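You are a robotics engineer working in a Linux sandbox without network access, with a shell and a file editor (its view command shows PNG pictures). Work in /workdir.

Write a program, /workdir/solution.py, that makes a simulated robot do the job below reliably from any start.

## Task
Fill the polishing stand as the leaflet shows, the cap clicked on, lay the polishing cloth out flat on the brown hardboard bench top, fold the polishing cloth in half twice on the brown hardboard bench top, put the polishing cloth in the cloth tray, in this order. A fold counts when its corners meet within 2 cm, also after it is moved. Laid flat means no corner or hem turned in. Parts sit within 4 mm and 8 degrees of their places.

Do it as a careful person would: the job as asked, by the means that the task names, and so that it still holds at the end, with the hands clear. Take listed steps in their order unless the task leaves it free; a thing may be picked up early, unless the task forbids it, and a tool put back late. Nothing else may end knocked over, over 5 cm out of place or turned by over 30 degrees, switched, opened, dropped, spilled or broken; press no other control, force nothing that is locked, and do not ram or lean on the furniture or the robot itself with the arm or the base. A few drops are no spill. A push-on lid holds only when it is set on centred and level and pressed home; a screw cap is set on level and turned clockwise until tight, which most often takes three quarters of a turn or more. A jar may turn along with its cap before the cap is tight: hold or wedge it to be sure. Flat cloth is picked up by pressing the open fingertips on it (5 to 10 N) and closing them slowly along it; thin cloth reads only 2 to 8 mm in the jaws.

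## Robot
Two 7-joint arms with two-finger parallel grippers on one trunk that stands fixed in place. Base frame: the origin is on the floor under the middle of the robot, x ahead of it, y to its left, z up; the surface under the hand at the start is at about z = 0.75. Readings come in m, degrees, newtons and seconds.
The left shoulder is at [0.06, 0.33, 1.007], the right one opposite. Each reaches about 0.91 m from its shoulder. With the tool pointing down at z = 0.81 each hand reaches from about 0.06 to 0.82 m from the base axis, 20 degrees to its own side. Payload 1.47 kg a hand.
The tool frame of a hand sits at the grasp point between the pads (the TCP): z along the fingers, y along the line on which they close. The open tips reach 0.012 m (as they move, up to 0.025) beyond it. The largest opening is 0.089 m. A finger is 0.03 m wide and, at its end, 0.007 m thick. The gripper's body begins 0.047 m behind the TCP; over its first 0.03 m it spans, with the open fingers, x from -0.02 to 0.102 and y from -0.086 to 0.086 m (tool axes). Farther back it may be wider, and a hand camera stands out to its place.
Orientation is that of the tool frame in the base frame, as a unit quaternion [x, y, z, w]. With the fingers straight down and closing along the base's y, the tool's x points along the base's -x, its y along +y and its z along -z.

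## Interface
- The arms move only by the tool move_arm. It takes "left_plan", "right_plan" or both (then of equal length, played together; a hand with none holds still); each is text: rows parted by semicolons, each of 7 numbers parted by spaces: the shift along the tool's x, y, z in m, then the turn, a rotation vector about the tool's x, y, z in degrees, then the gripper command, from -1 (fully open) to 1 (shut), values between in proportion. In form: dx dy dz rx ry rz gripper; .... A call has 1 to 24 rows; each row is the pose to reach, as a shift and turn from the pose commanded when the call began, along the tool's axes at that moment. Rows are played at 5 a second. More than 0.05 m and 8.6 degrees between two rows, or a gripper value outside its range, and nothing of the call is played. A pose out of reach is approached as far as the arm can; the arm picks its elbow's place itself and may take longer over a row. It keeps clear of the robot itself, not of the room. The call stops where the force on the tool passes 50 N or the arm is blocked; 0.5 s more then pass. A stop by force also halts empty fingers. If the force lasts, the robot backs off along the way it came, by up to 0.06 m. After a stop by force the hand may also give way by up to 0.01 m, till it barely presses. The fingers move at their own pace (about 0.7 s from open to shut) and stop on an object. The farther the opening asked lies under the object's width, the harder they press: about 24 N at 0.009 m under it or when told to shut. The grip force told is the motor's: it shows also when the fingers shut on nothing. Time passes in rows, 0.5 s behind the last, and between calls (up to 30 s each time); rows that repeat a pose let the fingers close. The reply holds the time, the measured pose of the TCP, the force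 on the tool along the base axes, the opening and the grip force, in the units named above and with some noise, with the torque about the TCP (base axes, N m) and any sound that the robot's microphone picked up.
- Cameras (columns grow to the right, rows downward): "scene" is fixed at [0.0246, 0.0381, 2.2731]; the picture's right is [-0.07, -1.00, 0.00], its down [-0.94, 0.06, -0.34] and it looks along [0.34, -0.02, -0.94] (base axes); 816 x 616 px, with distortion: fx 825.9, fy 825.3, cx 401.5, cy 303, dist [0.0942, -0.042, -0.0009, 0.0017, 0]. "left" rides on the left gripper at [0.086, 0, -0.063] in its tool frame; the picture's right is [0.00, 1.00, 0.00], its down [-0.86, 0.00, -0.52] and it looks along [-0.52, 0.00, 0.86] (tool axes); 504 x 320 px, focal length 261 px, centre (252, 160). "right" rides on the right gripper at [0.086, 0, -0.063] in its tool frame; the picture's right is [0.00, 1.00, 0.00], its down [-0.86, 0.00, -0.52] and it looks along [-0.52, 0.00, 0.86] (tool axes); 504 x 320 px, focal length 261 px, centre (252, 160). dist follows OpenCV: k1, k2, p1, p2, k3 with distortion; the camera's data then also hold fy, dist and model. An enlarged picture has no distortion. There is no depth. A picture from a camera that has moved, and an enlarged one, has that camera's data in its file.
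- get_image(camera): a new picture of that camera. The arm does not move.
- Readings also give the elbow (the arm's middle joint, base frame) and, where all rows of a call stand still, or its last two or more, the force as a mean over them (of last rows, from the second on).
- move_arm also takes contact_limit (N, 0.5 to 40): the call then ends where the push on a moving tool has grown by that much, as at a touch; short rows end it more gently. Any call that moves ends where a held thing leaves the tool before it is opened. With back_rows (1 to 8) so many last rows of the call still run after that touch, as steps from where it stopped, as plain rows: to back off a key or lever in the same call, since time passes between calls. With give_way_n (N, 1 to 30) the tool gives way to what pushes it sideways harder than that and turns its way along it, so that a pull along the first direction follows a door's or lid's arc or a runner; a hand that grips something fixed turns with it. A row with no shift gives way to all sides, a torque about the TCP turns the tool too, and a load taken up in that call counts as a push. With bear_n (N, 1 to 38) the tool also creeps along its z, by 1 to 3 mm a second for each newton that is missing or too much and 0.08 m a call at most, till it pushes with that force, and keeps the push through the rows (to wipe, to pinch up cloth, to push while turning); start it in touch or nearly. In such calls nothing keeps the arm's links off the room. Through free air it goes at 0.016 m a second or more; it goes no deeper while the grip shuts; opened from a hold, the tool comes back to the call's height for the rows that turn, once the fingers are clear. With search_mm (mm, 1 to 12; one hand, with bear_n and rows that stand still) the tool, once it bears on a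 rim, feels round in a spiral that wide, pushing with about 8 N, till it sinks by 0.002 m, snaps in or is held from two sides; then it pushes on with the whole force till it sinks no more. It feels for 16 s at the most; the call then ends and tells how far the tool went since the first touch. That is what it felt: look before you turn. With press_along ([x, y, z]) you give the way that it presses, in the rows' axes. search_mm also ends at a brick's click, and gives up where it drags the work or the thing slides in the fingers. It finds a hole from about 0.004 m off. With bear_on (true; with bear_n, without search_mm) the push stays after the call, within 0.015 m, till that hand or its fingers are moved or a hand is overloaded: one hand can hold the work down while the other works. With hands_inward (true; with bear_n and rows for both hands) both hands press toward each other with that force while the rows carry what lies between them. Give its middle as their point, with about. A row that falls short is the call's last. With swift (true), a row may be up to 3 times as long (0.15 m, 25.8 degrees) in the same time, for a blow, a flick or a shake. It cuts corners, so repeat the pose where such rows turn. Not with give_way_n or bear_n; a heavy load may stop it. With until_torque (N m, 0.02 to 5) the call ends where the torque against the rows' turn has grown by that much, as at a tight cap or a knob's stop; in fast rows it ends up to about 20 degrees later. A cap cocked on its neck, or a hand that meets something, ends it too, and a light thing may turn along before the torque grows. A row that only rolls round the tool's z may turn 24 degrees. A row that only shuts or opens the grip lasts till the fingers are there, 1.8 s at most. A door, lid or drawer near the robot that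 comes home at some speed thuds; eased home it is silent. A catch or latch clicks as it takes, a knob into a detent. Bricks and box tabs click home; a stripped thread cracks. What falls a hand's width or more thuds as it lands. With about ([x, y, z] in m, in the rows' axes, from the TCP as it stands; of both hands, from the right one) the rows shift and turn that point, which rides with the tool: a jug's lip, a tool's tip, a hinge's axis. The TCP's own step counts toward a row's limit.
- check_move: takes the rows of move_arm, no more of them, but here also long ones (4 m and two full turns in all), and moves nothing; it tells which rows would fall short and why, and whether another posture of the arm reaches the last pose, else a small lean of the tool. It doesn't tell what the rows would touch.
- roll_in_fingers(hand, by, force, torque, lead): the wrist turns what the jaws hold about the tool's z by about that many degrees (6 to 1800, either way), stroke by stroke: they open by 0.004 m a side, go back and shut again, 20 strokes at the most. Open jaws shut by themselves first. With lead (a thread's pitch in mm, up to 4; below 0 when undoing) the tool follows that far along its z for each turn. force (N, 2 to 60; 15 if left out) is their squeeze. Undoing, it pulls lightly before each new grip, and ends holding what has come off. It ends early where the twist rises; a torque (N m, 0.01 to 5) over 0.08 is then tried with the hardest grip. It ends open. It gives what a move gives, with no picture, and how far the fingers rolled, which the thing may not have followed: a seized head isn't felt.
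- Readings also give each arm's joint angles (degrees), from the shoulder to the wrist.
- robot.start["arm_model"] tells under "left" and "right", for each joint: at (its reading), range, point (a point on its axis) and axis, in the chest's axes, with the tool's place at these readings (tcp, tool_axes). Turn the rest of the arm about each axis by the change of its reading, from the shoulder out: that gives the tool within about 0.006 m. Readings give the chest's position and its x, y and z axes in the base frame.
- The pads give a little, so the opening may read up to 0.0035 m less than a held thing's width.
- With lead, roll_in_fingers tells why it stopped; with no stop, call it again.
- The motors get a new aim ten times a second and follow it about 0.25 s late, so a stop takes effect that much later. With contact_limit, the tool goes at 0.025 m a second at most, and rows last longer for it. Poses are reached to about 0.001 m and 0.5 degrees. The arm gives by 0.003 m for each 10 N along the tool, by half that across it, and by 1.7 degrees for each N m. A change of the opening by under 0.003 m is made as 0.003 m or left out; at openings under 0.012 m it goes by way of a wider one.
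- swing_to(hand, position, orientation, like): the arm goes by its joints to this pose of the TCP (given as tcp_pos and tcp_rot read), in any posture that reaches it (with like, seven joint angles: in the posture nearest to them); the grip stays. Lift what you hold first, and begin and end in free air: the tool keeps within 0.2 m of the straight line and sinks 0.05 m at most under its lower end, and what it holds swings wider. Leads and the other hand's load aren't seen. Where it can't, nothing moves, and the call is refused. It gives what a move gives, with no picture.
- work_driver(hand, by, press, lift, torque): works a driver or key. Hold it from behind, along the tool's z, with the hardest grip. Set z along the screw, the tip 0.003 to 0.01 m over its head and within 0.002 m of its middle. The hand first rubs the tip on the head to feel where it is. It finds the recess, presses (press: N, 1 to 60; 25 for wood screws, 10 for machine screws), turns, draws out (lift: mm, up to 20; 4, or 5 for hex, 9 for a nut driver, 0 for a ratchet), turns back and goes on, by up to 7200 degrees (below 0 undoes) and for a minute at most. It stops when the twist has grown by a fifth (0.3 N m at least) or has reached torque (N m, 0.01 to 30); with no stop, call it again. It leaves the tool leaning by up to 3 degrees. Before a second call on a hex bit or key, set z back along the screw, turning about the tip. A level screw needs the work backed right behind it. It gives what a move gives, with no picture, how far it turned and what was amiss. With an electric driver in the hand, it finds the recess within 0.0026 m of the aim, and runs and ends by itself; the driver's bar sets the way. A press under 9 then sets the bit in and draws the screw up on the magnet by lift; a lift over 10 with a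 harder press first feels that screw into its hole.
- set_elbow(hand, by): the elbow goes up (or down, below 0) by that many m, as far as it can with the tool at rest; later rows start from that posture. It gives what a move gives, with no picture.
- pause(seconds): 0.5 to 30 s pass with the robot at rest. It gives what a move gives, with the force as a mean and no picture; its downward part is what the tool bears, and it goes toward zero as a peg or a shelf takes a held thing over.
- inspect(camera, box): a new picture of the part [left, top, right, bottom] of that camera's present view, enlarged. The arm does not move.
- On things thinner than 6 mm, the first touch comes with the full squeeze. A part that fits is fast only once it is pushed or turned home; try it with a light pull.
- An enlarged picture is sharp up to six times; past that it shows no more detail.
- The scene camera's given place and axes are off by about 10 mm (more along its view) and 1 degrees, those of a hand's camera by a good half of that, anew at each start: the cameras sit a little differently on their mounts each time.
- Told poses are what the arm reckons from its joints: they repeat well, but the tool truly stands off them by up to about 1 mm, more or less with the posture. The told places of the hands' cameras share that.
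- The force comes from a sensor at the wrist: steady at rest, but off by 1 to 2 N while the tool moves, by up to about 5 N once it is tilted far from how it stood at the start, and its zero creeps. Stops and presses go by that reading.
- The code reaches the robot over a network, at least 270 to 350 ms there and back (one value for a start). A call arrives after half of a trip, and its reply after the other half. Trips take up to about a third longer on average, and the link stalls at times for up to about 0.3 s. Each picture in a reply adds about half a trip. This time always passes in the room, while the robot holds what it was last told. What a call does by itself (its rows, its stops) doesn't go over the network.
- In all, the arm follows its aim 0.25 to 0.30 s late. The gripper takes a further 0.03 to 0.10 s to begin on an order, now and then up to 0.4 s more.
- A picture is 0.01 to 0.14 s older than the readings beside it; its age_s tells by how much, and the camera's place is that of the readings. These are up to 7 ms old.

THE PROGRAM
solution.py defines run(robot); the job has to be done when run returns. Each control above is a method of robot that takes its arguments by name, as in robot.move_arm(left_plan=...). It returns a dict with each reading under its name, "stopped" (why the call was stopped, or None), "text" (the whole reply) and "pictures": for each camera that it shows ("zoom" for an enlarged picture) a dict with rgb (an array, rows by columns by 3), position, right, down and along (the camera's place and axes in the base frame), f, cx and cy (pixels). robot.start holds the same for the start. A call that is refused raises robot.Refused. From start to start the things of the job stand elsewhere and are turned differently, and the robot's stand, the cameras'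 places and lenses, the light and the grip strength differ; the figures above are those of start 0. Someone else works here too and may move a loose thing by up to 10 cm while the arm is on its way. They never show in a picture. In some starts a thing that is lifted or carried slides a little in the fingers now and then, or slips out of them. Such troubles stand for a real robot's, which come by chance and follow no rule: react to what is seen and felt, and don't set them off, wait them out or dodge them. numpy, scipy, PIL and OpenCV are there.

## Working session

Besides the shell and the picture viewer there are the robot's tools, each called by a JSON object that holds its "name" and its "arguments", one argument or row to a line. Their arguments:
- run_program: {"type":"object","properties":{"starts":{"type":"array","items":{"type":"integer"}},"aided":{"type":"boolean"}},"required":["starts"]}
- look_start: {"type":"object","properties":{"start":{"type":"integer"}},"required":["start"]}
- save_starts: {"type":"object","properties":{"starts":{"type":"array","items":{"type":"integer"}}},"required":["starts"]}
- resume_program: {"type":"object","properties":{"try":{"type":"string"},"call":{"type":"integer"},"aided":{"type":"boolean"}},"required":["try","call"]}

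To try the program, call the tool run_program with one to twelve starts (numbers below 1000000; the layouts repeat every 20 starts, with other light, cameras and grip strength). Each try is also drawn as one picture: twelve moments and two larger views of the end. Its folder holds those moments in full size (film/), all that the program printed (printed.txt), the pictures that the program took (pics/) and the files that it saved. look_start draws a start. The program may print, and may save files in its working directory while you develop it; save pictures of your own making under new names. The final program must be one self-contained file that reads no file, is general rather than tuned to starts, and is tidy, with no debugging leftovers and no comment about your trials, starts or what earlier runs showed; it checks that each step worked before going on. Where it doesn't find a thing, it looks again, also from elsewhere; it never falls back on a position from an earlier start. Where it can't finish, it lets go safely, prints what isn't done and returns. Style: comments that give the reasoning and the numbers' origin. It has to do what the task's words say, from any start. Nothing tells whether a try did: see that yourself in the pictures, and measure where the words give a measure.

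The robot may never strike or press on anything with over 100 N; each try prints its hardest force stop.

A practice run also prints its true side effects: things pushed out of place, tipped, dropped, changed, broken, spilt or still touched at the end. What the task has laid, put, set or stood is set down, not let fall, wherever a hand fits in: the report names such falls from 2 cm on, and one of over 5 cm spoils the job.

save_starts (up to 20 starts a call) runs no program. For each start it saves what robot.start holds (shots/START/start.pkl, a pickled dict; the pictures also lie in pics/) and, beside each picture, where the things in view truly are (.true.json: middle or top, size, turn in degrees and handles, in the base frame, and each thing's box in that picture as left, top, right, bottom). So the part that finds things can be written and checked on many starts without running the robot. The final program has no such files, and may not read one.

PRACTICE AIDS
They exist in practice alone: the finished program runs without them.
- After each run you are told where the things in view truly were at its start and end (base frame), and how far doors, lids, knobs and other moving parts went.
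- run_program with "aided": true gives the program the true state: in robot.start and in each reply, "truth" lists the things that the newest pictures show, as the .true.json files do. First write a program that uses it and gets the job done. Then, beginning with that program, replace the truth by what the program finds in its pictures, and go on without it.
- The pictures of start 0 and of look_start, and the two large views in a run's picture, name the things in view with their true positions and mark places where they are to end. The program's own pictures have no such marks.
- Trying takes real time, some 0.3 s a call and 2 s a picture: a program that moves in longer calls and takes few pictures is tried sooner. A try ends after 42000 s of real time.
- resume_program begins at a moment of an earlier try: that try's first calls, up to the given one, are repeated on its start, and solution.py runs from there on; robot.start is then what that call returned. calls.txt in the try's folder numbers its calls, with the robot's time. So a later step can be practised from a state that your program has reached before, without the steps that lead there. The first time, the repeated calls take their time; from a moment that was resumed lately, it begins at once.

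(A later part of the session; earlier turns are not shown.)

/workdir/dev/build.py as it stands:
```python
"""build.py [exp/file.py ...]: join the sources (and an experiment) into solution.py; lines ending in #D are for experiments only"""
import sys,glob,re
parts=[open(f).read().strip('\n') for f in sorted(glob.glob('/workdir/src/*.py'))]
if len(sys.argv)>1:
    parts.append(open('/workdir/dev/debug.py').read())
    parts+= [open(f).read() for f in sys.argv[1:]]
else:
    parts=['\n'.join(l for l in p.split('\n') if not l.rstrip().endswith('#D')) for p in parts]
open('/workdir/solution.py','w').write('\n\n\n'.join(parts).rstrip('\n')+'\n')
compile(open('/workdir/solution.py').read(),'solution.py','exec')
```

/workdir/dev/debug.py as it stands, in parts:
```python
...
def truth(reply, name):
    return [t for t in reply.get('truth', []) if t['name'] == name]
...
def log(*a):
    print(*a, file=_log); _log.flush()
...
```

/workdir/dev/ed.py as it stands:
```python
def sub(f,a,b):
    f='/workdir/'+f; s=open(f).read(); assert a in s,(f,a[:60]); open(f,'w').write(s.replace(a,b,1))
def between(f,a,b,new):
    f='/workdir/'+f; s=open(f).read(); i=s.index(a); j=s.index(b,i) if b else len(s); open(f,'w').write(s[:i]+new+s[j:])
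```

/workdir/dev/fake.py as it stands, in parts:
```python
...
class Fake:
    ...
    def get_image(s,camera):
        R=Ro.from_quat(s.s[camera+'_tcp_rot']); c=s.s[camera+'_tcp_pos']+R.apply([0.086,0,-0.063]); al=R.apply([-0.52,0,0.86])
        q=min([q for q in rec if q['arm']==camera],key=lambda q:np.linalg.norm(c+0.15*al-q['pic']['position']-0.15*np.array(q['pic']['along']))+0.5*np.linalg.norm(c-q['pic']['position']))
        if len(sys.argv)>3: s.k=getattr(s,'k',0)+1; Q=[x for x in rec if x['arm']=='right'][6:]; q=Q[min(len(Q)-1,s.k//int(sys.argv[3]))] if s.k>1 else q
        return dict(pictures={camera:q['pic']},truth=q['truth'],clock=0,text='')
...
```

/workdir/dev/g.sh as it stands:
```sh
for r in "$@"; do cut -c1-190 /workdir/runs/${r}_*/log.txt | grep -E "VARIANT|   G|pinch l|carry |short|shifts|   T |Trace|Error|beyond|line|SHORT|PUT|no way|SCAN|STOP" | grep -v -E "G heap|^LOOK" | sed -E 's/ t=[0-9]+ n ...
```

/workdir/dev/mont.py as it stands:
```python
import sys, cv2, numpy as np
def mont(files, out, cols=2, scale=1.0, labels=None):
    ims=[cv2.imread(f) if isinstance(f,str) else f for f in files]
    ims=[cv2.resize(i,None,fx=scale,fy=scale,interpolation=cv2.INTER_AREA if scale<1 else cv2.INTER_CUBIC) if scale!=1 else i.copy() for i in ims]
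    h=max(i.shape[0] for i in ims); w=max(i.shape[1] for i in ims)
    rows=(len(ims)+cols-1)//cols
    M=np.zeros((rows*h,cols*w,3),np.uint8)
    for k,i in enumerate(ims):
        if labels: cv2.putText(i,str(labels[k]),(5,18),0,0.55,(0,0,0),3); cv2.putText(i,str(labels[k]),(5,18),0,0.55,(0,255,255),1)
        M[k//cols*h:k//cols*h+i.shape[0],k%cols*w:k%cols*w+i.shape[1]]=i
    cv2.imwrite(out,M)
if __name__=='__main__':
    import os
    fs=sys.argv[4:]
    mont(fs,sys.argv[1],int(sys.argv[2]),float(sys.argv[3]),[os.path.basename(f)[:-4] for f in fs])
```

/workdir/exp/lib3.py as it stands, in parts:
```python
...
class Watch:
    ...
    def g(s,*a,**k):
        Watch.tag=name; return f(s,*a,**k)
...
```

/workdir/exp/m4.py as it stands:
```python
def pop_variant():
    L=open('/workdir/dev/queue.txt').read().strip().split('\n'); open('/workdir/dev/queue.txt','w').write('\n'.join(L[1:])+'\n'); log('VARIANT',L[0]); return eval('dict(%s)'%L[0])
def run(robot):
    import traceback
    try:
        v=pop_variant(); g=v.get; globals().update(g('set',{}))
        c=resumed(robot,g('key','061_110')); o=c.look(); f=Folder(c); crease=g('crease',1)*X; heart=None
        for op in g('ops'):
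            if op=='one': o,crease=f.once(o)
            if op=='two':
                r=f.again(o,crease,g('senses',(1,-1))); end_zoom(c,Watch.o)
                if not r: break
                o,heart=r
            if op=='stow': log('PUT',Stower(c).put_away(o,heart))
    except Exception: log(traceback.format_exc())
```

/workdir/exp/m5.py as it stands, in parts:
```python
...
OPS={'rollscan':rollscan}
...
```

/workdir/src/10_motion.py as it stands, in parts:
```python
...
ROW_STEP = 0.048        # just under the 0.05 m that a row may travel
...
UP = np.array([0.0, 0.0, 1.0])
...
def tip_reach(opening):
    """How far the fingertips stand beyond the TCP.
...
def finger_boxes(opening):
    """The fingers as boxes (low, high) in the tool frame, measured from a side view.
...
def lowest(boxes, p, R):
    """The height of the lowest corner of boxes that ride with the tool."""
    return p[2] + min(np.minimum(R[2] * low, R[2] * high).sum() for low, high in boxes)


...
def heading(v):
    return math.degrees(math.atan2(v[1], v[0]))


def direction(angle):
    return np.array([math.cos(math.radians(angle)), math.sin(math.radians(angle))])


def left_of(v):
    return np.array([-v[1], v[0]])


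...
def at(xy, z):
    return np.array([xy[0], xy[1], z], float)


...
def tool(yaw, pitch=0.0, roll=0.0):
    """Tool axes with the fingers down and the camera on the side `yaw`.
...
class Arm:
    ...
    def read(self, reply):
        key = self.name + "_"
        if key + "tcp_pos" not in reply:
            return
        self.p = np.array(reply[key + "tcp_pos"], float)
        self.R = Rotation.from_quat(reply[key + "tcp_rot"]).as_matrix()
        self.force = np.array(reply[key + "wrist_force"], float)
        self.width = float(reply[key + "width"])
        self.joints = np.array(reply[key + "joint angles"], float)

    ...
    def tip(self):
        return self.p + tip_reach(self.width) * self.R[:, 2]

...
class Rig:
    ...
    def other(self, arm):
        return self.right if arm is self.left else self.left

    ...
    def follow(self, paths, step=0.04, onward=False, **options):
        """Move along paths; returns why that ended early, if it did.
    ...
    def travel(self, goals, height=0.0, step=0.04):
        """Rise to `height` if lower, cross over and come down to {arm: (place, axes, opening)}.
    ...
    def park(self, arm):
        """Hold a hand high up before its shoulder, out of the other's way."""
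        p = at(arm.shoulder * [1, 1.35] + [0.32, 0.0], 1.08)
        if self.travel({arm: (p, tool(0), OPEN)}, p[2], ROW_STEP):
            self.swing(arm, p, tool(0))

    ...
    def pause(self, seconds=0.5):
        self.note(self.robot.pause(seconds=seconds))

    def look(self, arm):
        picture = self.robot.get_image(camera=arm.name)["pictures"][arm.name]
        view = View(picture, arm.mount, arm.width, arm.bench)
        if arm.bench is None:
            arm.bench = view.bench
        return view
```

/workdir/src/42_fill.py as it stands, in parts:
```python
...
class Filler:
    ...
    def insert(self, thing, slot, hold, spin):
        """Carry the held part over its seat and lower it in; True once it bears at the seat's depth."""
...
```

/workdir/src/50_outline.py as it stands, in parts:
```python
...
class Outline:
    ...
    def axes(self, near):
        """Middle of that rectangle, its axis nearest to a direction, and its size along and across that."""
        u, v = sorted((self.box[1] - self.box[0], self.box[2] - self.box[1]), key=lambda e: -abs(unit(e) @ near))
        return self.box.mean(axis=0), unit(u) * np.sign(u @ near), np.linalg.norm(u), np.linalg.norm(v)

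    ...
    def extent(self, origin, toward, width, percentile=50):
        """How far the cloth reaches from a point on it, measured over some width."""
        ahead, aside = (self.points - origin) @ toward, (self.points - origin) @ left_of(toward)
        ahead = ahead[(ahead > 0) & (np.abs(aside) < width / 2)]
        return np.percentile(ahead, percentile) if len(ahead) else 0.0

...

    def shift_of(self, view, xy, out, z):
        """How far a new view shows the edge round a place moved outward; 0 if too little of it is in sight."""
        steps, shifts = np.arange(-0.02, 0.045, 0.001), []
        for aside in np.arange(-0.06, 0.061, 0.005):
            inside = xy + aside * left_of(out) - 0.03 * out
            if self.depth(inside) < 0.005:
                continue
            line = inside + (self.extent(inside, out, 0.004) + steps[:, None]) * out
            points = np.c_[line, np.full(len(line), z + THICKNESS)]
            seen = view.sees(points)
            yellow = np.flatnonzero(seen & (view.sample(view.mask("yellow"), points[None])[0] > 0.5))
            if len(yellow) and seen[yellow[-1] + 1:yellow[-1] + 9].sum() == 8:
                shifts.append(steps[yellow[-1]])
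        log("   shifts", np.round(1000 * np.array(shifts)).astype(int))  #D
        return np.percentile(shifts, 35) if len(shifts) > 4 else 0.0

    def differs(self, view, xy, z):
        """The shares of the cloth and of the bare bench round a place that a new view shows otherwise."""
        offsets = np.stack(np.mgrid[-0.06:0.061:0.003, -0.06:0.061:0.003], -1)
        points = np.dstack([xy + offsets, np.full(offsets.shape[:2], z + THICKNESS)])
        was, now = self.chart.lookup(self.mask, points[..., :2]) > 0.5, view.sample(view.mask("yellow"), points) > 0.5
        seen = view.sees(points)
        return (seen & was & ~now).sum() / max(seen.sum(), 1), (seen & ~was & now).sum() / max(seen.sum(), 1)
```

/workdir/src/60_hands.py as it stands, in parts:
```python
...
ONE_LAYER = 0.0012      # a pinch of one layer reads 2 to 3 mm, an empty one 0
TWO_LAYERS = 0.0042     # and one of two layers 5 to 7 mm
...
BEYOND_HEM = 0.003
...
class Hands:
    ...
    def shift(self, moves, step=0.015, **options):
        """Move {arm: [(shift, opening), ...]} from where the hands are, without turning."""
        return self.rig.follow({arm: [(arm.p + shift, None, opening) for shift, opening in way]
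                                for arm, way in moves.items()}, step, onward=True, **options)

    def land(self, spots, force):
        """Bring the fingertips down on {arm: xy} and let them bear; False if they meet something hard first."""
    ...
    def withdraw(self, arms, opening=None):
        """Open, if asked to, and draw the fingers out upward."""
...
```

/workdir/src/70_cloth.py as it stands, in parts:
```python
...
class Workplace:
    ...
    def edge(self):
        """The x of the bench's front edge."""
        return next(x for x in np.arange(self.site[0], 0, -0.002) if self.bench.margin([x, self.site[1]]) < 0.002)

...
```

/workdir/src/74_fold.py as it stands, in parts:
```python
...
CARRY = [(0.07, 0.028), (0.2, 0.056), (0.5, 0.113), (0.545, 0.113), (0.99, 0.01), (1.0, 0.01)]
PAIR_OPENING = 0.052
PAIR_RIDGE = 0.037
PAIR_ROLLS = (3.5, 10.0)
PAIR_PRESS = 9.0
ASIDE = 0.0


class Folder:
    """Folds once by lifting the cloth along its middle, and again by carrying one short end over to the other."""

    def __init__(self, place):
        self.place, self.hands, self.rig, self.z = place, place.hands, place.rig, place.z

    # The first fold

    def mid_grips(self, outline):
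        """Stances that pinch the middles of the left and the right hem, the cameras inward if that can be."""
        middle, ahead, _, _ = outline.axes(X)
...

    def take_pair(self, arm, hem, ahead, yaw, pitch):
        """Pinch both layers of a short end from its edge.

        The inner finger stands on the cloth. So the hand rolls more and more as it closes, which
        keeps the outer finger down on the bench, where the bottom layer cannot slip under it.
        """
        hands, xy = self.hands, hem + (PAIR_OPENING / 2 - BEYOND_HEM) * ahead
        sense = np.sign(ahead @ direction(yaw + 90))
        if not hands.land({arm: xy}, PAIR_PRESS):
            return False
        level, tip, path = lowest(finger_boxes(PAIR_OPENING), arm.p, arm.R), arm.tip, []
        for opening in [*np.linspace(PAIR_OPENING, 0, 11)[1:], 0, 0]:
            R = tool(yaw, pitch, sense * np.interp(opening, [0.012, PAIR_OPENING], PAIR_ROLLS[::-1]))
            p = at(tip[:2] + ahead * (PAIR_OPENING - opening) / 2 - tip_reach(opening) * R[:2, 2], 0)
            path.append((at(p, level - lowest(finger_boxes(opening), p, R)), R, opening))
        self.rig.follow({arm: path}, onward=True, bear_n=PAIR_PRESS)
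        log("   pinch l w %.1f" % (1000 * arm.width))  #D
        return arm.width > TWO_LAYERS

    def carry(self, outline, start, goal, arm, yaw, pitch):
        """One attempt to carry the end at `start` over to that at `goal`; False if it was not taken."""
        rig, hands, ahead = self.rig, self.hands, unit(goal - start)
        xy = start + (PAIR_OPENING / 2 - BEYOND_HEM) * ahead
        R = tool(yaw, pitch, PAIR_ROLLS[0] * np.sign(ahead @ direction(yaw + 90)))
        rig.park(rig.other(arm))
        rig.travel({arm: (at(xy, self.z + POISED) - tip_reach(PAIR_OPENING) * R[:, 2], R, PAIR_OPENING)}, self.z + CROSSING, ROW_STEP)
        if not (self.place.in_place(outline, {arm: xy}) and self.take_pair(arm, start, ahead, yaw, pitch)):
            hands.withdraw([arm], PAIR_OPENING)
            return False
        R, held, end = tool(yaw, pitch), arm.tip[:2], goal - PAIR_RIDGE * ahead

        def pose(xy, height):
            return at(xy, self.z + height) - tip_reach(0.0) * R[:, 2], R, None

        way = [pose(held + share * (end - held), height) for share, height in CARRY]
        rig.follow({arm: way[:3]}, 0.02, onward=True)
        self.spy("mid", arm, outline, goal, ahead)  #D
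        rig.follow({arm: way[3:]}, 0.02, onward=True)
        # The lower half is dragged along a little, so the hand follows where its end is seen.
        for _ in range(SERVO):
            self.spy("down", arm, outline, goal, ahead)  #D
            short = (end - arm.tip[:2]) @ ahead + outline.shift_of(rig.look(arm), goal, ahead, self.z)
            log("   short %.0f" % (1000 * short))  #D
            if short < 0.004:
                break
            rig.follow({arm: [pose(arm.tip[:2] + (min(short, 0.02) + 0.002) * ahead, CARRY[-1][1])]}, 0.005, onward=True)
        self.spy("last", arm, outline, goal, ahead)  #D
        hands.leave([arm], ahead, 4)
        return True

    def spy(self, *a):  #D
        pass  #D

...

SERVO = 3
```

```bash
cd /workdir && python3 - <<'EOF'
import sys; sys.path.insert(0,'dev')
from ed import sub, between
sub('src/10_motion.py','''        self.width = float(reply[key + "width"])''','''        self.torque = np.array(reply[key + "wrist_torque"], float)
        self.width = float(reply[key + "width"])''')
between('src/74_fold.py','PAIR_OPENING = 0.052','\n\nclass Folder','''PAIR_OPENING = 0.052
PAIR_RIDGE = 0.037
PAIR_STEP = 0.0023      # what two layers measure under a pressing fingertip
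PAIR_PRESS = 9.0
PAIR_LEVER = 0.0
ASIDE = 0.0
''')
between('src/74_fold.py','    def take_pair(','    def carry(self','''    @staticmethod
    def step_roll(opening):
        """The roll that has one fingertip on the bench and the other, 0.007 m thick like it, on two layers."""
        return math.degrees(PAIR_STEP / (max(opening, 0.012) + 0.007))

    def take_pair(self, arm, hem, ahead, yaw, pitch):
        """Pinch both layers of a short end from its edge.

        Both fingers must bear: the inner one to pin the bottom layer, the outer one so that this cannot slip
        under it. They do so within about a degree of roll, which the wrist's torque shows.
        """
        rig, xy = self.rig, hem + (PAIR_OPENING / 2 - BEYOND_HEM) * ahead
        sense, trim = np.sign(ahead @ direction(yaw + 90)), 0.0
        rig.pause()
        force, torque = arm.force, arm.torque
        if not self.hands.land({arm: xy}, PAIR_PRESS):
            return False

        def pose(opening):
            R = tool(yaw, pitch, sense * (self.step_roll(opening) + trim))
            p = at(xy + ahead * (PAIR_OPENING - opening) / 2 - tip_reach(opening) * R[:2, 2], 0)
            return at(p, level - lowest(finger_boxes(opening), p, R)), R, opening

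        for _ in range(4):
            push = arm.force - force
            lever = np.cross(UP, arm.torque - torque - np.cross(arm.tip - arm.p, push))[:2] @ ahead / max(push[2], 3.0)
            log("   pinch lever %.0f trim %.1f F %.1f" % (1000 * lever, trim, push[2]))  #D
            if abs(lever - PAIR_LEVER) < 0.011:
                break
            # The load passes from one finger to the other, 0.055 m, over about 1.7 degrees.
            trim += (lever - PAIR_LEVER) * 1.7 / 0.055
            R = tool(yaw, pitch, sense * (self.step_roll(PAIR_OPENING) + trim))
            rig.follow({arm: [(at(xy, arm.tip[2]) - tip_reach(PAIR_OPENING) * R[:, 2], R, None)] + [(None, None, None)] * 4},
                       onward=True, bear_n=PAIR_PRESS)
        level = lowest(finger_boxes(PAIR_OPENING), arm.p, arm.R)
        rig.follow({arm: [pose(opening) for opening in [*np.linspace(PAIR_OPENING, 0, 11)[1:], 0, 0]]},
                   onward=True, bear_n=PAIR_PRESS)
        log("   pinch w %.1f" % (1000 * arm.width))  #D
        return arm.width > TWO_LAYERS

''')
sub('src/74_fold.py','R = tool(yaw, pitch, PAIR_ROLLS[0] * np.sign','R = tool(yaw, pitch, self.step_roll(PAIR_OPENING) * np.sign')
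EOF
cat >> exp/m5.py <<'EOF'
def pscan(c,o,g):
    hands,rig=c.hands,c.rig; f=Folder(c)
    for k,(name,sense,aside,yaw0,sets) in enumerate(g('scan')):
        globals().update(sets); arm=getattr(rig,name); rig.park(rig.other(arm)); C0=Watch.C.copy()
        m,crease,_,_=o.axes(X); ahead=sense*left_of(crease); m=m-aside/1000*crease
        start=m-ahead*o.extent(m,-ahead,0.03,90); xy=start+ahead*(PAIR_OPENING/2-BEYOND_HEM); yaw=heading(crease)+yaw0
        R=tool(yaw,0,f.step_roll(PAIR_OPENING)*np.sign(ahead@direction(yaw+90)))
        rig.travel({arm:(at(xy,c.z+0.04)-tip_reach(PAIR_OPENING)*R[:,2],R,PAIR_OPENING)},c.z+0.14,ROW_STEP)
        f.take_pair(arm,start,ahead,yaw,0); w0=arm.width
        hands.shift({arm:[(at(0.02*ahead,0.028),None),(at(0.05*ahead,0.056),None)]},0.02); w1=arm.width
        r=rig.robot.get_image(camera=arm.name); C=np.array(truth(r,'polishing cloth')[0]['own_corners'])
        cv2.imwrite('z_%02d_p.png'%k,r['pictures'][arm.name]['rgb'][...,::-1])
        log('  SCAN',name,sense,aside,sets,'w %.1f %.1f'%(1000*w0,1000*w1),'d',np.round(1000*(C-C0)[:,:2]@ahead),'z',np.round(1000*C[:,2]-750))
        hands.shift({arm:[(at(-0.03*ahead,-0.028),None),(at(-0.06*ahead,-0.048),None),(at(-0.09*ahead,-0.05),0.04)]}); hands.withdraw([arm]); Watch.tag='open'; o=c.look()
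    return o
OPS['pscan']=pscan
EOF
sed -i 's/pinch l|/pinch |/' dev/g.sh
cat > dev/queue.txt <<'EOF'
ops=['pscan'],scan=[('right',1,0,0,{}),('left',-1,0,0,{}),('right',1,30,0,{}),('left',-1,30,0,{})]
ops=['pscan'],scan=[('left',-1,30,0,{}),('right',1,30,0,{}),('left',-1,0,0,{}),('right',1,0,0,{})]
EOF
python3 dev/build.py exp/lib3.py exp/lib4.py exp/lib5.py exp/m4.py exp/m5.py
```

```text
(no output)
```

{"name": "resume_program", "arguments": {
  "try": "073_start110",
  "call": 293,
  "aided": true
}}

```text
start 110: the program ran to its end; ended at 775 s after 62 calls; force stops 0; side effects: none; picture: runs/075_start110/film.png
truly, at the start (base frame, m): compound bar middle [0.548, 0.548, 0.78], turned -116.0 degrees; compound bar middle [0.422, 0.277, 0.78], turned -166.0 degrees; compound bar middle [0.479, 0.435, 0.78], turned 55.0 degrees; compound bar middle [0.529, 0.225, 0.78], turned -168.0 degrees; felt wheel middle [0.456, 0.081, 0.76], turned 175.0 degrees; felt wheel middle [0.431, 0.192, 0.76], turned -12.0 degrees; felt wheel middle [0.398, 0.381, 0.76], turned 90.0 degrees; felt wheel middle [0.486, 0.367, 0.76], turned -25.0 degrees; alloy polish middle [0.533, 0.119, 0.795], turned 154.0 degrees; polish cap middle [0.496, 0.584, 0.758], turned -37.0 degrees; polishing cloth middle [0.531, -0.022, 0.768], its own corners [[0.604, 0.062, 0.751], [0.607, -0.072, 0.751], [0.571, -0.126, 0.751], [0.371, -0.007, 0.751]], 36% lying open; brown hardboard bench top top [0.7, 0.01, 0.75], turned -90.0 degrees; polish tray top [0.639, -0.374, 0.754], turned -101.0 degrees; polishing stand middle [0.635, 0.345, 0.769], turned -90.0 degrees; leaflet middle [0.851, 0.321, 0.883], turned -88.0 degrees; cloth tray middle [0.639, -0.374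, 0.765], turned -101.0 degrees
truly, at the end (base frame, m): compound bar middle [0.667, 0.436, 0.788], turned 180.0 degrees; compound bar middle [0.667, 0.393, 0.788], turned -90.0 degrees; compound bar middle [0.667, 0.352, 0.788], turned 90.0 degrees; compound bar middle [0.666, 0.31, 0.788], turned 90.0 degrees; felt wheel middle [0.599, 0.319, 0.768], turned -127.0 degrees; felt wheel middle [0.6, 0.428, 0.768], turned 0.0 degrees; felt wheel middle [0.6, 0.374, 0.768], turned 87.0 degrees; felt wheel middle [0.599, 0.266, 0.768], turned -120.0 degrees; alloy polish middle [0.662, 0.261, 0.803], turned -119.0 degrees; polish cap middle [0.662, 0.261, 0.844], turned -79.0 degrees; polishing cloth middle [0.542, -0.007, 0.754], its own corners [[0.463, 0.139, 0.755], [0.477, -0.165, 0.752], [0.477, -0.129, 0.751], [0.481, 0.143, 0.751]], 49% lying open; brown hardboard bench top top [0.7, 0.01, 0.75], turned -90.0 degrees; polish tray top [0.639, -0.374, 0.754], turned -101.0 degrees; polishing stand middle [0.634, 0.347, 0.769], turned -91.0 degrees; cloth tray middle [0.639, -0.374, 0.765], turned -101.0 degrees
```

{"name": "resume_program", "arguments": {
  "try": "073_start110",
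  "call": 293,
  "aided": true
}}

```text
start 110: the program ran to its end; ended at 773 s after 63 calls; force stops 0; side effects: none; picture: runs/076_start110/film.png
truly, at the start (base frame, m): compound bar middle [0.548, 0.548, 0.78], turned -116.0 degrees; compound bar middle [0.422, 0.277, 0.78], turned -166.0 degrees; compound bar middle [0.479, 0.435, 0.78], turned 55.0 degrees; compound bar middle [0.529, 0.225, 0.78], turned -168.0 degrees; felt wheel middle [0.456, 0.081, 0.76], turned 175.0 degrees; felt wheel middle [0.431, 0.192, 0.76], turned -12.0 degrees; felt wheel middle [0.398, 0.381, 0.76], turned 90.0 degrees; felt wheel middle [0.486, 0.367, 0.76], turned -25.0 degrees; alloy polish middle [0.533, 0.119, 0.795], turned 154.0 degrees; polish cap middle [0.496, 0.584, 0.758], turned -37.0 degrees; polishing cloth middle [0.531, -0.022, 0.768], its own corners [[0.604, 0.062, 0.751], [0.607, -0.072, 0.751], [0.571, -0.126, 0.751], [0.371, -0.007, 0.751]], 36% lying open; brown hardboard bench top top [0.7, 0.01, 0.75], turned -90.0 degrees; polish tray top [0.639, -0.374, 0.754], turned -101.0 degrees; polishing stand middle [0.635, 0.345, 0.769], turned -90.0 degrees; leaflet middle [0.851, 0.321, 0.883], turned -88.0 degrees; cloth tray middle [0.639, -0.374, 0.765], turned -101.0 degrees
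truly, at the end (base frame, m): compound bar middle [0.667, 0.436, 0.788], turned 180.0 degrees; compound bar middle [0.667, 0.393, 0.788], turned -90.0 degrees; compound bar middle [0.667, 0.352, 0.788], turned 90.0 degrees; compound bar middle [0.666, 0.31, 0.788], turned 90.0 degrees; felt wheel middle [0.599, 0.319, 0.768], turned -127.0 degrees; felt wheel middle [0.6, 0.428, 0.768], turned 0.0 degrees; felt wheel middle [0.6, 0.374, 0.768], turned 87.0 degrees; felt wheel middle [0.599, 0.266, 0.768], turned -120.0 degrees; alloy polish middle [0.662, 0.261, 0.803], turned -119.0 degrees; polish cap middle [0.662, 0.261, 0.844], turned -79.0 degrees; polishing cloth middle [0.537, -0.009, 0.753], its own corners [[0.468, 0.142, 0.752], [0.488, -0.165, 0.777], [0.492, -0.17, 0.751], [0.467, 0.121, 0.751]], 50% lying open; brown hardboard bench top top [0.7, 0.01, 0.75], turned -90.0 degrees; polish tray top [0.639, -0.374, 0.754], turned -101.0 degrees; polishing stand middle [0.634, 0.347, 0.769], turned -91.0 degrees; cloth tray middle [0.639, -0.374, 0.765], turned -101.0 degrees
```

```bash
cd /workdir; sh dev/g.sh 075 076; python3 dev/mont.py /tmp/m.png 4 0.8 runs/075*/z_*.png runs/076*/z_*.png
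```

```text
VARIANT ops=['pscan'],scan=[('right',1,0,0,{}),('left',-1,0,0,{}),('right',1,30,0,{}),('left',-1,30,0,{})]
   pinch lever -12 trim 0.0 F 9.6
   pinch lever -9 trim -0.4 F 8.7
   pinch w 7.7
  SCAN right 1 0 {} w 7.7 7.0 d [ 9. 74. 62.  9.] z [ 4. 86. 41.  1.]
   G open xy [  6.  10. 309. 312. 313. 317.] [[-80,150,4],[-69,-163,6],[-59,-166,1],[-75,146,1]] box [161. 317.]
   pinch lever -11 trim 0.0 F 11.1
   pinch w 6.4
  SCAN left -1 0 {} w 6.4 3.2 d [80.  2.  3. 66.] z [99. 16.  1. 68.]
   G open xy [  3.   7. 306. 309. 312. 315.] [[-77,157,4],[-69,-155,15],[-68,-158,1],[-74,151,1]] box [161. 320.]
   pinch lever -11 trim 0.0 F 9.4
   pinch lever -12 trim -0.3 F 8.5
   pinch lever -10 trim -0.7 F 9.0
   pinch w 9.0
  SCAN right 1 30 {} w 9.0 7.7 d [ 2. 78. 98.  2.] z [ 5. 62. 53.  1.]
   G open xy [  7.  39. 274. 275. 313. 314.] [[-83,148,3],[-68,-166,2],[-68,-127,1],[-76,147,1]] box [161. 320.]
   pinch lever -24 trim 0.0 F 10.6
   pinch lever -7 trim -0.7 F 10.4
   pinch w 9.6
  SCAN left -1 30 {} w 9.6 7.7 d [88. -2.  0. 89.] z [61.  2.  1. 50.]
   G open xy [ 18.  36. 268. 272. 304. 308.] [[-83,145,5],[-69,-159,2],[-69,-123,1],[-65,149,1]] box [163. 317.]
VARIANT ops=['pscan'],scan=[('left',-1,30,0,{}),('right',1,30,0,{}),('left',-1,0,0,{}),('right',1,0,0,{})]
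   pinch lever -3 trim 0.0 F 11.1
   pinch w 7.0
  SCAN left -1 30 {} w 7.0 3.5 d [90. -0. -1. 92.] z [58. 16.  1. 49.]
   G open xy [ 18.  31. 269. 287. 291. 309.] [[-81,151,1],[-65,-140,18],[-67,-158,1],[-59,129,1]] box [161. 317.]
   pinch lever -11 trim 0.0 F 9.8
   pinch w 6.1
  SCAN right 1 30 {} w 6.1 3.2 d [ 5. 80. 78.  5.] z [ 1. 81. 53.  1.]
   G open xy [ 19.  32. 264. 281. 289. 305.] [[-84,149,1],[-47,-138,44],[-55,-155,1],[-62,126,1]] box [160. 319.]
   pinch lever -14 trim 0.0 F 9.5
   pinch lever -11 trim -0.4 F 9.3
   pinch w 12.8
  SCAN left -1 0 {} w 12.8 12.5 d [35.  6. 10. 12.] z [40. 41.  5.  1.]
   G open xy [  8.  21. 288. 294. 308. 315.] [[-73,152,1],[-56,-156,18],[-60,-163,1],[-75,131,1]] box [162. 322.]
   pinch lever -12 trim 0.0 F 11.5
   pinch lever -13 trim -0.4 F 9.0
   pinch lever 3 trim -0.8 F 8.4
   pinch w 8.3
  SCAN right 1 0 {} w 8.3 8.3 d [10. 76. 58. 10.] z [ 2. 84. 44.  1.]
   G open xy [  6.  21. 287. 292. 308. 313.] [[-72,147,2],[-52,-160,27],[-48,-165,1],[-73,126,1]] box [162. 318.]
```

View /tmp/m.png

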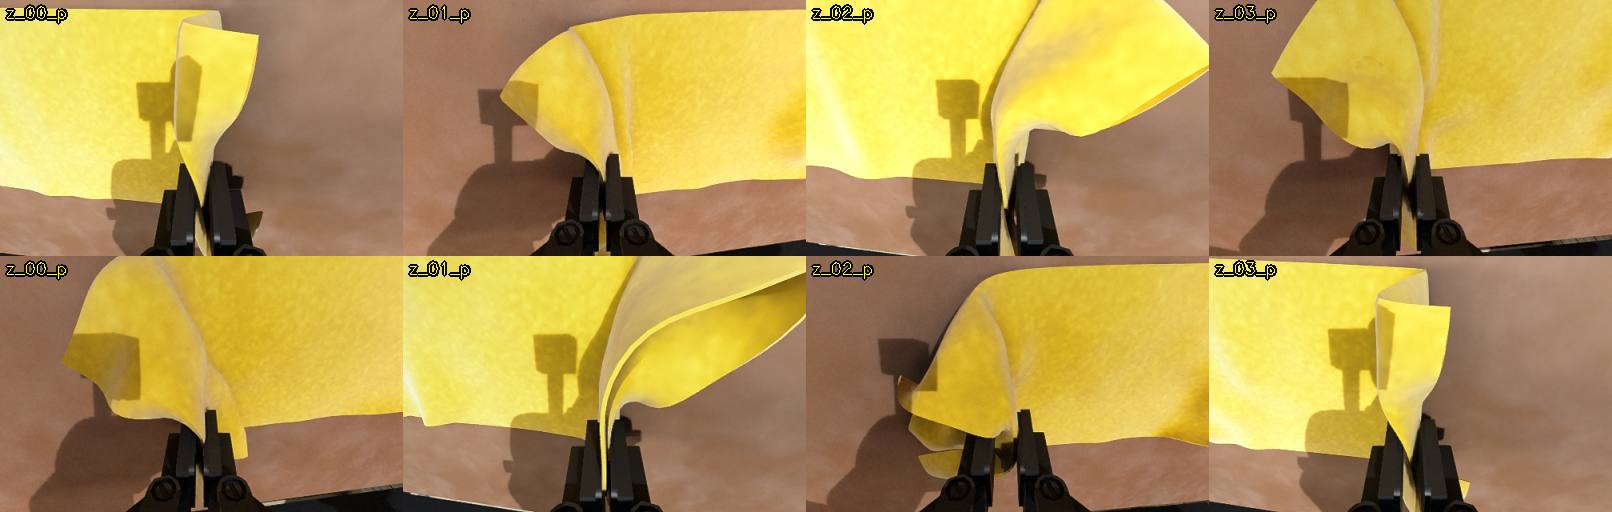

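```bash
cd /workdir && python3 - <<'EOF'
import sys; sys.path.insert(0,'dev')
from ed import sub, between
sub('src/74_fold.py','return arm.width > TWO_LAYERS','return arm.width > ONE_LAYER')
sub('src/74_fold.py','PAIR_LEVER = 0.0','PAIR_LEVER = -0.004')
EOF
cat > dev/queue.txt <<'EOF'
ops=['two'],senses=(1,)
ops=['two'],senses=(-1,)
ops=['two'],senses=(1,),set=dict(ASIDE=0.02)
ops=['two'],senses=(-1,),set=dict(ASIDE=0.02)
EOF
python3 dev/build.py exp/lib3.py exp/lib4.py exp/lib5.py exp/m4.py
```

```text
(no output)
```

{"name": "resume_program", "arguments": {
  "try": "073_start110",
  "call": 293,
  "aided": true
}}

```text
start 110: the program ran to its end; ended at 695 s after 29 calls; force stops 0; side effects: none; picture: runs/077_start110/film.png
truly, at the start (base frame, m): compound bar middle [0.548, 0.548, 0.78], turned -116.0 degrees; compound bar middle [0.422, 0.277, 0.78], turned -166.0 degrees; compound bar middle [0.479, 0.435, 0.78], turned 55.0 degrees; compound bar middle [0.529, 0.225, 0.78], turned -168.0 degrees; felt wheel middle [0.456, 0.081, 0.76], turned 175.0 degrees; felt wheel middle [0.431, 0.192, 0.76], turned -12.0 degrees; felt wheel middle [0.398, 0.381, 0.76], turned 90.0 degrees; felt wheel middle [0.486, 0.367, 0.76], turned -25.0 degrees; alloy polish middle [0.533, 0.119, 0.795], turned 154.0 degrees; polish cap middle [0.496, 0.584, 0.758], turned -37.0 degrees; polishing cloth middle [0.531, -0.022, 0.768], its own corners [[0.604, 0.062, 0.751], [0.607, -0.072, 0.751], [0.571, -0.126, 0.751], [0.371, -0.007, 0.751]], 36% lying open; brown hardboard bench top top [0.7, 0.01, 0.75], turned -90.0 degrees; polish tray top [0.639, -0.374, 0.754], turned -101.0 degrees; polishing stand middle [0.635, 0.345, 0.769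], turned -90.0 degrees; leaflet middle [0.851, 0.321, 0.883], turned -88.0 degrees; cloth tray middle [0.639, -0.374, 0.765], turned -101.0 degrees
truly, at the end (base frame, m): compound bar middle [0.667, 0.436, 0.788], turned 180.0 degrees; compound bar middle [0.667, 0.393, 0.788], turned -90.0 degrees; compound bar middle [0.667, 0.352, 0.788], turned 90.0 degrees; compound bar middle [0.666, 0.31, 0.788], turned 90.0 degrees; felt wheel middle [0.599, 0.319, 0.768], turned -127.0 degrees; felt wheel middle [0.6, 0.428, 0.768], turned 0.0 degrees; felt wheel middle [0.6, 0.374, 0.768], turned 87.0 degrees; felt wheel middle [0.599, 0.266, 0.768], turned -120.0 degrees; alloy polish middle [0.662, 0.261, 0.803], turned -119.0 degrees; polish cap middle [0.662, 0.261, 0.844], turned -79.0 degrees; polishing cloth middle [0.544, 0.119, 0.754], its own corners [[0.468, 0.195, 0.753], [0.473, 0.192, 0.754], [0.475, 0.188, 0.765], [0.474, 0.19, 0.751]], 27% lying open; brown hardboard bench top top [0.7, 0.01, 0.75], turned -90.0 degrees; polish tray top [0.639, -0.374, 0.754], turned -101.0 degrees; polishing stand middle [0.634, 0.347, 0.769], turned -91.0 degrees; cloth tray middle [0.639, -0.374, 0.765], turned -101.0 degrees
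```

{"name": "resume_program", "arguments": {
  "try": "073_start110",
  "call": 293,
  "aided": true
}}

```text
start 110: the program ran to its end; ended at 704 s after 31 calls; force stops 0; side effects: none; picture: runs/078_start110/film.png
truly, at the start (base frame, m): compound bar middle [0.548, 0.548, 0.78], turned -116.0 degrees; compound bar middle [0.422, 0.277, 0.78], turned -166.0 degrees; compound bar middle [0.479, 0.435, 0.78], turned 55.0 degrees; compound bar middle [0.529, 0.225, 0.78], turned -168.0 degrees; felt wheel middle [0.456, 0.081, 0.76], turned 175.0 degrees; felt wheel middle [0.431, 0.192, 0.76], turned -12.0 degrees; felt wheel middle [0.398, 0.381, 0.76], turned 90.0 degrees; felt wheel middle [0.486, 0.367, 0.76], turned -25.0 degrees; alloy polish middle [0.533, 0.119, 0.795], turned 154.0 degrees; polish cap middle [0.496, 0.584, 0.758], turned -37.0 degrees; polishing cloth middle [0.531, -0.022, 0.768], its own corners [[0.604, 0.062, 0.751], [0.607, -0.072, 0.751], [0.571, -0.126, 0.751], [0.371, -0.007, 0.751]], 36% lying open; brown hardboard bench top top [0.7, 0.01, 0.75], turned -90.0 degrees; polish tray top [0.639, -0.374, 0.754], turned -101.0 degrees; polishing stand middle [0.635, 0.345, 0.769], turned -90.0 degrees; leaflet middle [0.851, 0.321, 0.883], turned -88.0 degrees; cloth tray middle [0.639, -0.374, 0.765], turned -101.0 degrees
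truly, at the end (base frame, m): compound bar middle [0.667, 0.436, 0.788], turned 180.0 degrees; compound bar middle [0.667, 0.393, 0.788], turned -90.0 degrees; compound bar middle [0.667, 0.352, 0.788], turned 90.0 degrees; compound bar middle [0.666, 0.31, 0.788], turned 90.0 degrees; felt wheel middle [0.599, 0.319, 0.768], turned -127.0 degrees; felt wheel middle [0.6, 0.428, 0.768], turned 0.0 degrees; felt wheel middle [0.6, 0.374, 0.768], turned 87.0 degrees; felt wheel middle [0.599, 0.266, 0.768], turned -120.0 degrees; alloy polish middle [0.662, 0.261, 0.803], turned -119.0 degrees; polish cap middle [0.662, 0.261, 0.844], turned -79.0 degrees; polishing cloth middle [0.557, -0.128, 0.756], its own corners [[0.469, -0.192, 0.752], [0.471, -0.18, 0.752], [0.473, -0.189, 0.751], [0.48, -0.157, 0.763]], 27% lying open; brown hardboard bench top top [0.7, 0.01, 0.75], turned -90.0 degrees; polish tray top [0.639, -0.374, 0.754], turned -101.0 degrees; polishing stand middle [0.634, 0.347, 0.769], turned -91.0 degrees; cloth tray middle [0.639, -0.374, 0.765], turned -101.0 degrees
```

{"name": "resume_program", "arguments": {
  "try": "073_start110",
  "call": 293,
  "aided": true
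}}

```text
start 110: the program ran to its end; ended at 696 s after 30 calls; force stops 0; side effects: none; picture: runs/079_start110/film.png
truly, at the start (base frame, m): compound bar middle [0.548, 0.548, 0.78], turned -116.0 degrees; compound bar middle [0.422, 0.277, 0.78], turned -166.0 degrees; compound bar middle [0.479, 0.435, 0.78], turned 55.0 degrees; compound bar middle [0.529, 0.225, 0.78], turned -168.0 degrees; felt wheel middle [0.456, 0.081, 0.76], turned 175.0 degrees; felt wheel middle [0.431, 0.192, 0.76], turned -12.0 degrees; felt wheel middle [0.398, 0.381, 0.76], turned 90.0 degrees; felt wheel middle [0.486, 0.367, 0.76], turned -25.0 degrees; alloy polish middle [0.533, 0.119, 0.795], turned 154.0 degrees; polish cap middle [0.496, 0.584, 0.758], turned -37.0 degrees; polishing cloth middle [0.531, -0.022, 0.768], its own corners [[0.604, 0.062, 0.751], [0.607, -0.072, 0.751], [0.571, -0.126, 0.751], [0.371, -0.007, 0.751]], 36% lying open; brown hardboard bench top top [0.7, 0.01, 0.75], turned -90.0 degrees; polish tray top [0.639, -0.374, 0.754], turned -101.0 degrees; polishing stand middle [0.635, 0.345, 0.769], turned -90.0 degrees; leaflet middle [0.851, 0.321, 0.883], turned -88.0 degrees; cloth tray middle [0.639, -0.374, 0.765], turned -101.0 degrees
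truly, at the end (base frame, m): compound bar middle [0.667, 0.436, 0.788], turned 180.0 degrees; compound bar middle [0.667, 0.393, 0.788], turned -90.0 degrees; compound bar middle [0.667, 0.352, 0.788], turned 90.0 degrees; compound bar middle [0.666, 0.31, 0.788], turned 90.0 degrees; felt wheel middle [0.599, 0.319, 0.768], turned -127.0 degrees; felt wheel middle [0.6, 0.428, 0.768], turned 0.0 degrees; felt wheel middle [0.6, 0.374, 0.768], turned 87.0 degrees; felt wheel middle [0.599, 0.266, 0.768], turned -120.0 degrees; alloy polish middle [0.662, 0.261, 0.803], turned -119.0 degrees; polish cap middle [0.662, 0.261, 0.844], turned -79.0 degrees; polishing cloth middle [0.544, 0.111, 0.754], its own corners [[0.474, 0.191, 0.753], [0.472, 0.189, 0.753], [0.474, 0.182, 0.764], [0.48, 0.185, 0.751]], 27% lying open; brown hardboard bench top top [0.7, 0.01, 0.75], turned -90.0 degrees; polish tray top [0.639, -0.374, 0.754], turned -101.0 degrees; polishing stand middle [0.634, 0.347, 0.769], turned -91.0 degrees; cloth tray middle [0.639, -0.374, 0.765], turned -101.0 degrees
```

{"name": "resume_program", "arguments": {
  "try": "073_start110",
  "call": 293,
  "aided": true
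}}

```text
start 110: the program ran to its end; ended at 699 s after 26 calls; force stops 0; side effects: none; picture: runs/080_start110/film.png
truly, at the start (base frame, m): compound bar middle [0.548, 0.548, 0.78], turned -116.0 degrees; compound bar middle [0.422, 0.277, 0.78], turned -166.0 degrees; compound bar middle [0.479, 0.435, 0.78], turned 55.0 degrees; compound bar middle [0.529, 0.225, 0.78], turned -168.0 degrees; felt wheel middle [0.456, 0.081, 0.76], turned 175.0 degrees; felt wheel middle [0.431, 0.192, 0.76], turned -12.0 degrees; felt wheel middle [0.398, 0.381, 0.76], turned 90.0 degrees; felt wheel middle [0.486, 0.367, 0.76], turned -25.0 degrees; alloy polish middle [0.533, 0.119, 0.795], turned 154.0 degrees; polish cap middle [0.496, 0.584, 0.758], turned -37.0 degrees; polishing cloth middle [0.531, -0.022, 0.768], its own corners [[0.604, 0.062, 0.751], [0.607, -0.072, 0.751], [0.571, -0.126, 0.751], [0.371, -0.007, 0.751]], 36% lying open; brown hardboard bench top top [0.7, 0.01, 0.75], turned -90.0 degrees; polish tray top [0.639, -0.374, 0.754], turned -101.0 degrees; polishing stand middle [0.635, 0.345, 0.769], turned -90.0 degrees; leaflet middle [0.851, 0.321, 0.883], turned -88.0 degrees; cloth tray middle [0.639, -0.374, 0.765], turned -101.0 degrees
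truly, at the end (base frame, m): compound bar middle [0.667, 0.436, 0.788], turned 180.0 degrees; compound bar middle [0.667, 0.393, 0.788], turned -90.0 degrees; compound bar middle [0.667, 0.352, 0.788], turned 90.0 degrees; compound bar middle [0.666, 0.31, 0.788], turned 90.0 degrees; felt wheel middle [0.599, 0.319, 0.768], turned -127.0 degrees; felt wheel middle [0.6, 0.428, 0.768], turned 0.0 degrees; felt wheel middle [0.6, 0.374, 0.768], turned 87.0 degrees; felt wheel middle [0.599, 0.266, 0.768], turned -120.0 degrees; alloy polish middle [0.662, 0.261, 0.803], turned -119.0 degrees; polish cap middle [0.662, 0.261, 0.844], turned -79.0 degrees; polishing cloth middle [0.541, -0.098, 0.758], its own corners [[0.479, -0.198, 0.751], [0.472, -0.168, 0.755], [0.476, -0.176, 0.751], [0.497, -0.127, 0.777]], 27% lying open; brown hardboard bench top top [0.7, 0.01, 0.75], turned -90.0 degrees; polish tray top [0.639, -0.374, 0.754], turned -101.0 degrees; polishing stand middle [0.634, 0.347, 0.769], turned -91.0 degrees; cloth tray middle [0.639, -0.374, 0.765], turned -101.0 degrees
```

```bash
cd /workdir; sh dev/g.sh 077 078 079 080 | grep -v shifts; python3 dev/mont.py /tmp/m.png 3 0.8 runs/077*/z_*.png runs/078*/z_*.png runs/079*/z_*.png runs/080*/z_*.png
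```

```text
VARIANT ops=['two'],senses=(1,)
  carry [ 0.5481 -0.1704] [0.5481 0.1496] right [0.0,0]
   pinch lever -12 trim 0.0 F 10.6
   pinch w 8.3
   T mid w 8.0 tip [-153.    2.] [[8,77,4],[-156,54,144],[-193,44,108],[2,71,1]]
   T down w 8.0 tip [-37.  -0.] [[14,79,3],[-23,43,34],[-71,56,8],[8,73,1]]
   short 15
   T down w 8.0 tip [-21.  -0.] [[29,79,3],[-7,44,35],[-55,55,8],[23,74,1]]
   short 15
   T down w 8.0 tip [-4. -0.] [[46,80,3],[9,44,37],[-38,55,8],[40,74,1]]
   short -33
   T last w 8.0 tip [-4. -0.] [[46,80,3],[9,44,37],[-38,55,8],[40,74,1]]
   G carry xy [ 2.  2.  4.  6.  8. 10.] [[-4,4,3],[1,1,4],[3,-3,15],[2,-1,1]] box [164. 163.]
VARIANT ops=['two'],senses=(-1,)
  carry [0.5481 0.1506] [ 0.5481 -0.1694] left [0.0,0]
   pinch lever -11 trim 0.0 F 12.7
   pinch w 8.3
   T mid w 3.5 tip [-154.   -1.] [[-197,-57,113],[-11,-71,14],[-2,-71,1],[-186,-53,79]]
   T down w 3.8 tip [-37.   2.] [[-90,-27,30],[-11,-74,14],[-2,-77,1],[-78,-42,25]]
   short 8
   T down w 3.8 tip [-27.   2.] [[-80,-25,31],[-3,-74,14],[5,-76,1],[-68,-41,26]]
   short 7
   T down w 3.8 tip [-18.   2.] [[-71,-25,31],[6,-73,13],[14,-75,1],[-59,-40,26]]
   short 5
   T last w 3.8 tip [-11.   1.] [[-64,-24,32],[12,-73,14],[20,-75,1],[-53,-40,25]]
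   G carry xy [ 5.  9. 12. 25. 33. 37.] [[-4,-13,2],[-2,-1,2],[0,-10,1],[7,22,13]] box [163. 165.]
VARIANT ops=['two'],senses=(1,),set=dict(ASIDE=0.02)
  carry [ 0.5277 -0.1704] [0.5288 0.1506] right [-0.19554251349351048,0]
   pinch lever -17 trim 0.0 F 11.6
   pinch lever -10 trim -0.4 F 9.0
   pinch w 8.3
   T mid w 8.0 tip [-154.    1.] [[4,57,4],[-178,48,126],[-171,48,105],[-2,51,1]]
   T down w 8.3 tip [-37.   1.] [[13,54,3],[-59,50,29],[-58,45,13],[6,49,1]]
   short 11
   T down w 8.3 tip [-24.   1.] [[27,54,3],[-45,49,30],[-44,45,13],[20,49,1]]
   short 11
   T down w 8.3 tip [-10.   2.] [[40,55,3],[-32,50,29],[-31,45,13],[34,49,1]]
   short -27
   T last w 8.3 tip [-10.   2.] [[40,55,3],[-32,50,29],[-31,45,13],[34,49,1]]
   G carry xy [3. 7. 7. 8. 9. 9.] [[-1,4,3],[-3,2,3],[-1,-5,14],[5,-2,1]] box [164. 163.]
VARIANT ops=['two'],senses=(-1,),set=dict(ASIDE=0.02)
  carry [0.5281 0.1516] [ 0.5281 -0.1704] left [7.105427357601002e-15,0]
   pinch lever -10 trim 0.0 F 11.2
   pinch w 6.4
   T mid w 2.9 tip [-154.   -1.] [[-171,-47,124],[-11,-51,16],[-3,-53,1],[-159,-37,96]]
   T down w 3.2 tip [-37.   1.] [[-55,-47,29],[-3,-53,12],[6,-52,1],[-50,-33,7]]
   short 1
   T last w 3.2 tip [-37.   1.] [[-55,-47,29],[-3,-53,12],[6,-52,1],[-50,-33,7]]
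   G carry xy [ 9. 22. 31. 48. 53. 73.] [[-2,-31,1],[-9,-1,5],[-5,-9,1],[16,40,27]] box [165. 175.]
```

View /tmp/m.png

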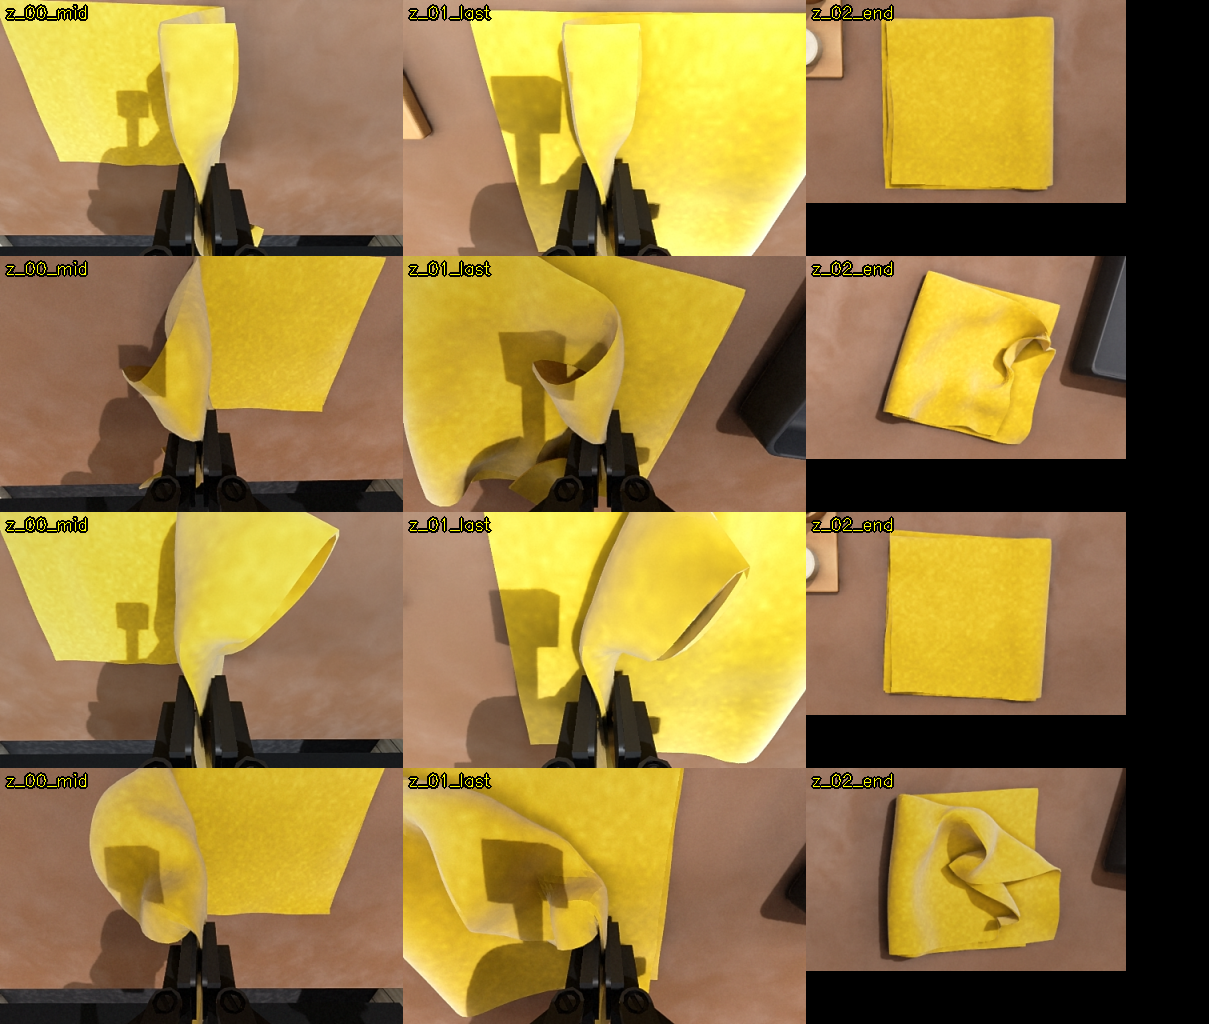

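```bash
cd /workdir && python3 - <<'EOF'
import sys; sys.path.insert(0,'dev')
from ed import sub, between
between('src/74_fold.py','        # The lower half is dragged along a little','        self.spy("last"','')
sub('src/74_fold.py','\n\nSERVO = 3\n','')
sub('src/74_fold.py','goal - PAIR_RIDGE * ahead','goal - (PAIR_OPENING - PAIR_LESS) * ahead')
sub('src/74_fold.py','PAIR_RIDGE = 0.037','PAIR_LESS = 0.015')
between('src/50_outline.py','    def shift_of(','    def differs(','')
EOF
cat > dev/queue.txt <<'EOF'
ops=['two'],senses=(-1,),set=dict(PAIR_OPENING=0.047,PAIR_LESS=0.010)
ops=['two'],senses=(1,),set=dict(PAIR_OPENING=0.047,PAIR_LESS=0.010)
ops=['two'],senses=(-1,),set=dict(PAIR_OPENING=0.043,PAIR_LESS=0.006)
ops=['two'],senses=(-1,),set=dict(PAIR_OPENING=0.068,PAIR_LESS=0.015)
EOF
python3 dev/build.py exp/lib3.py exp/lib4.py exp/lib5.py exp/m4.py; ls runs | tail -2
```

```text
079_start110
080_start110
```

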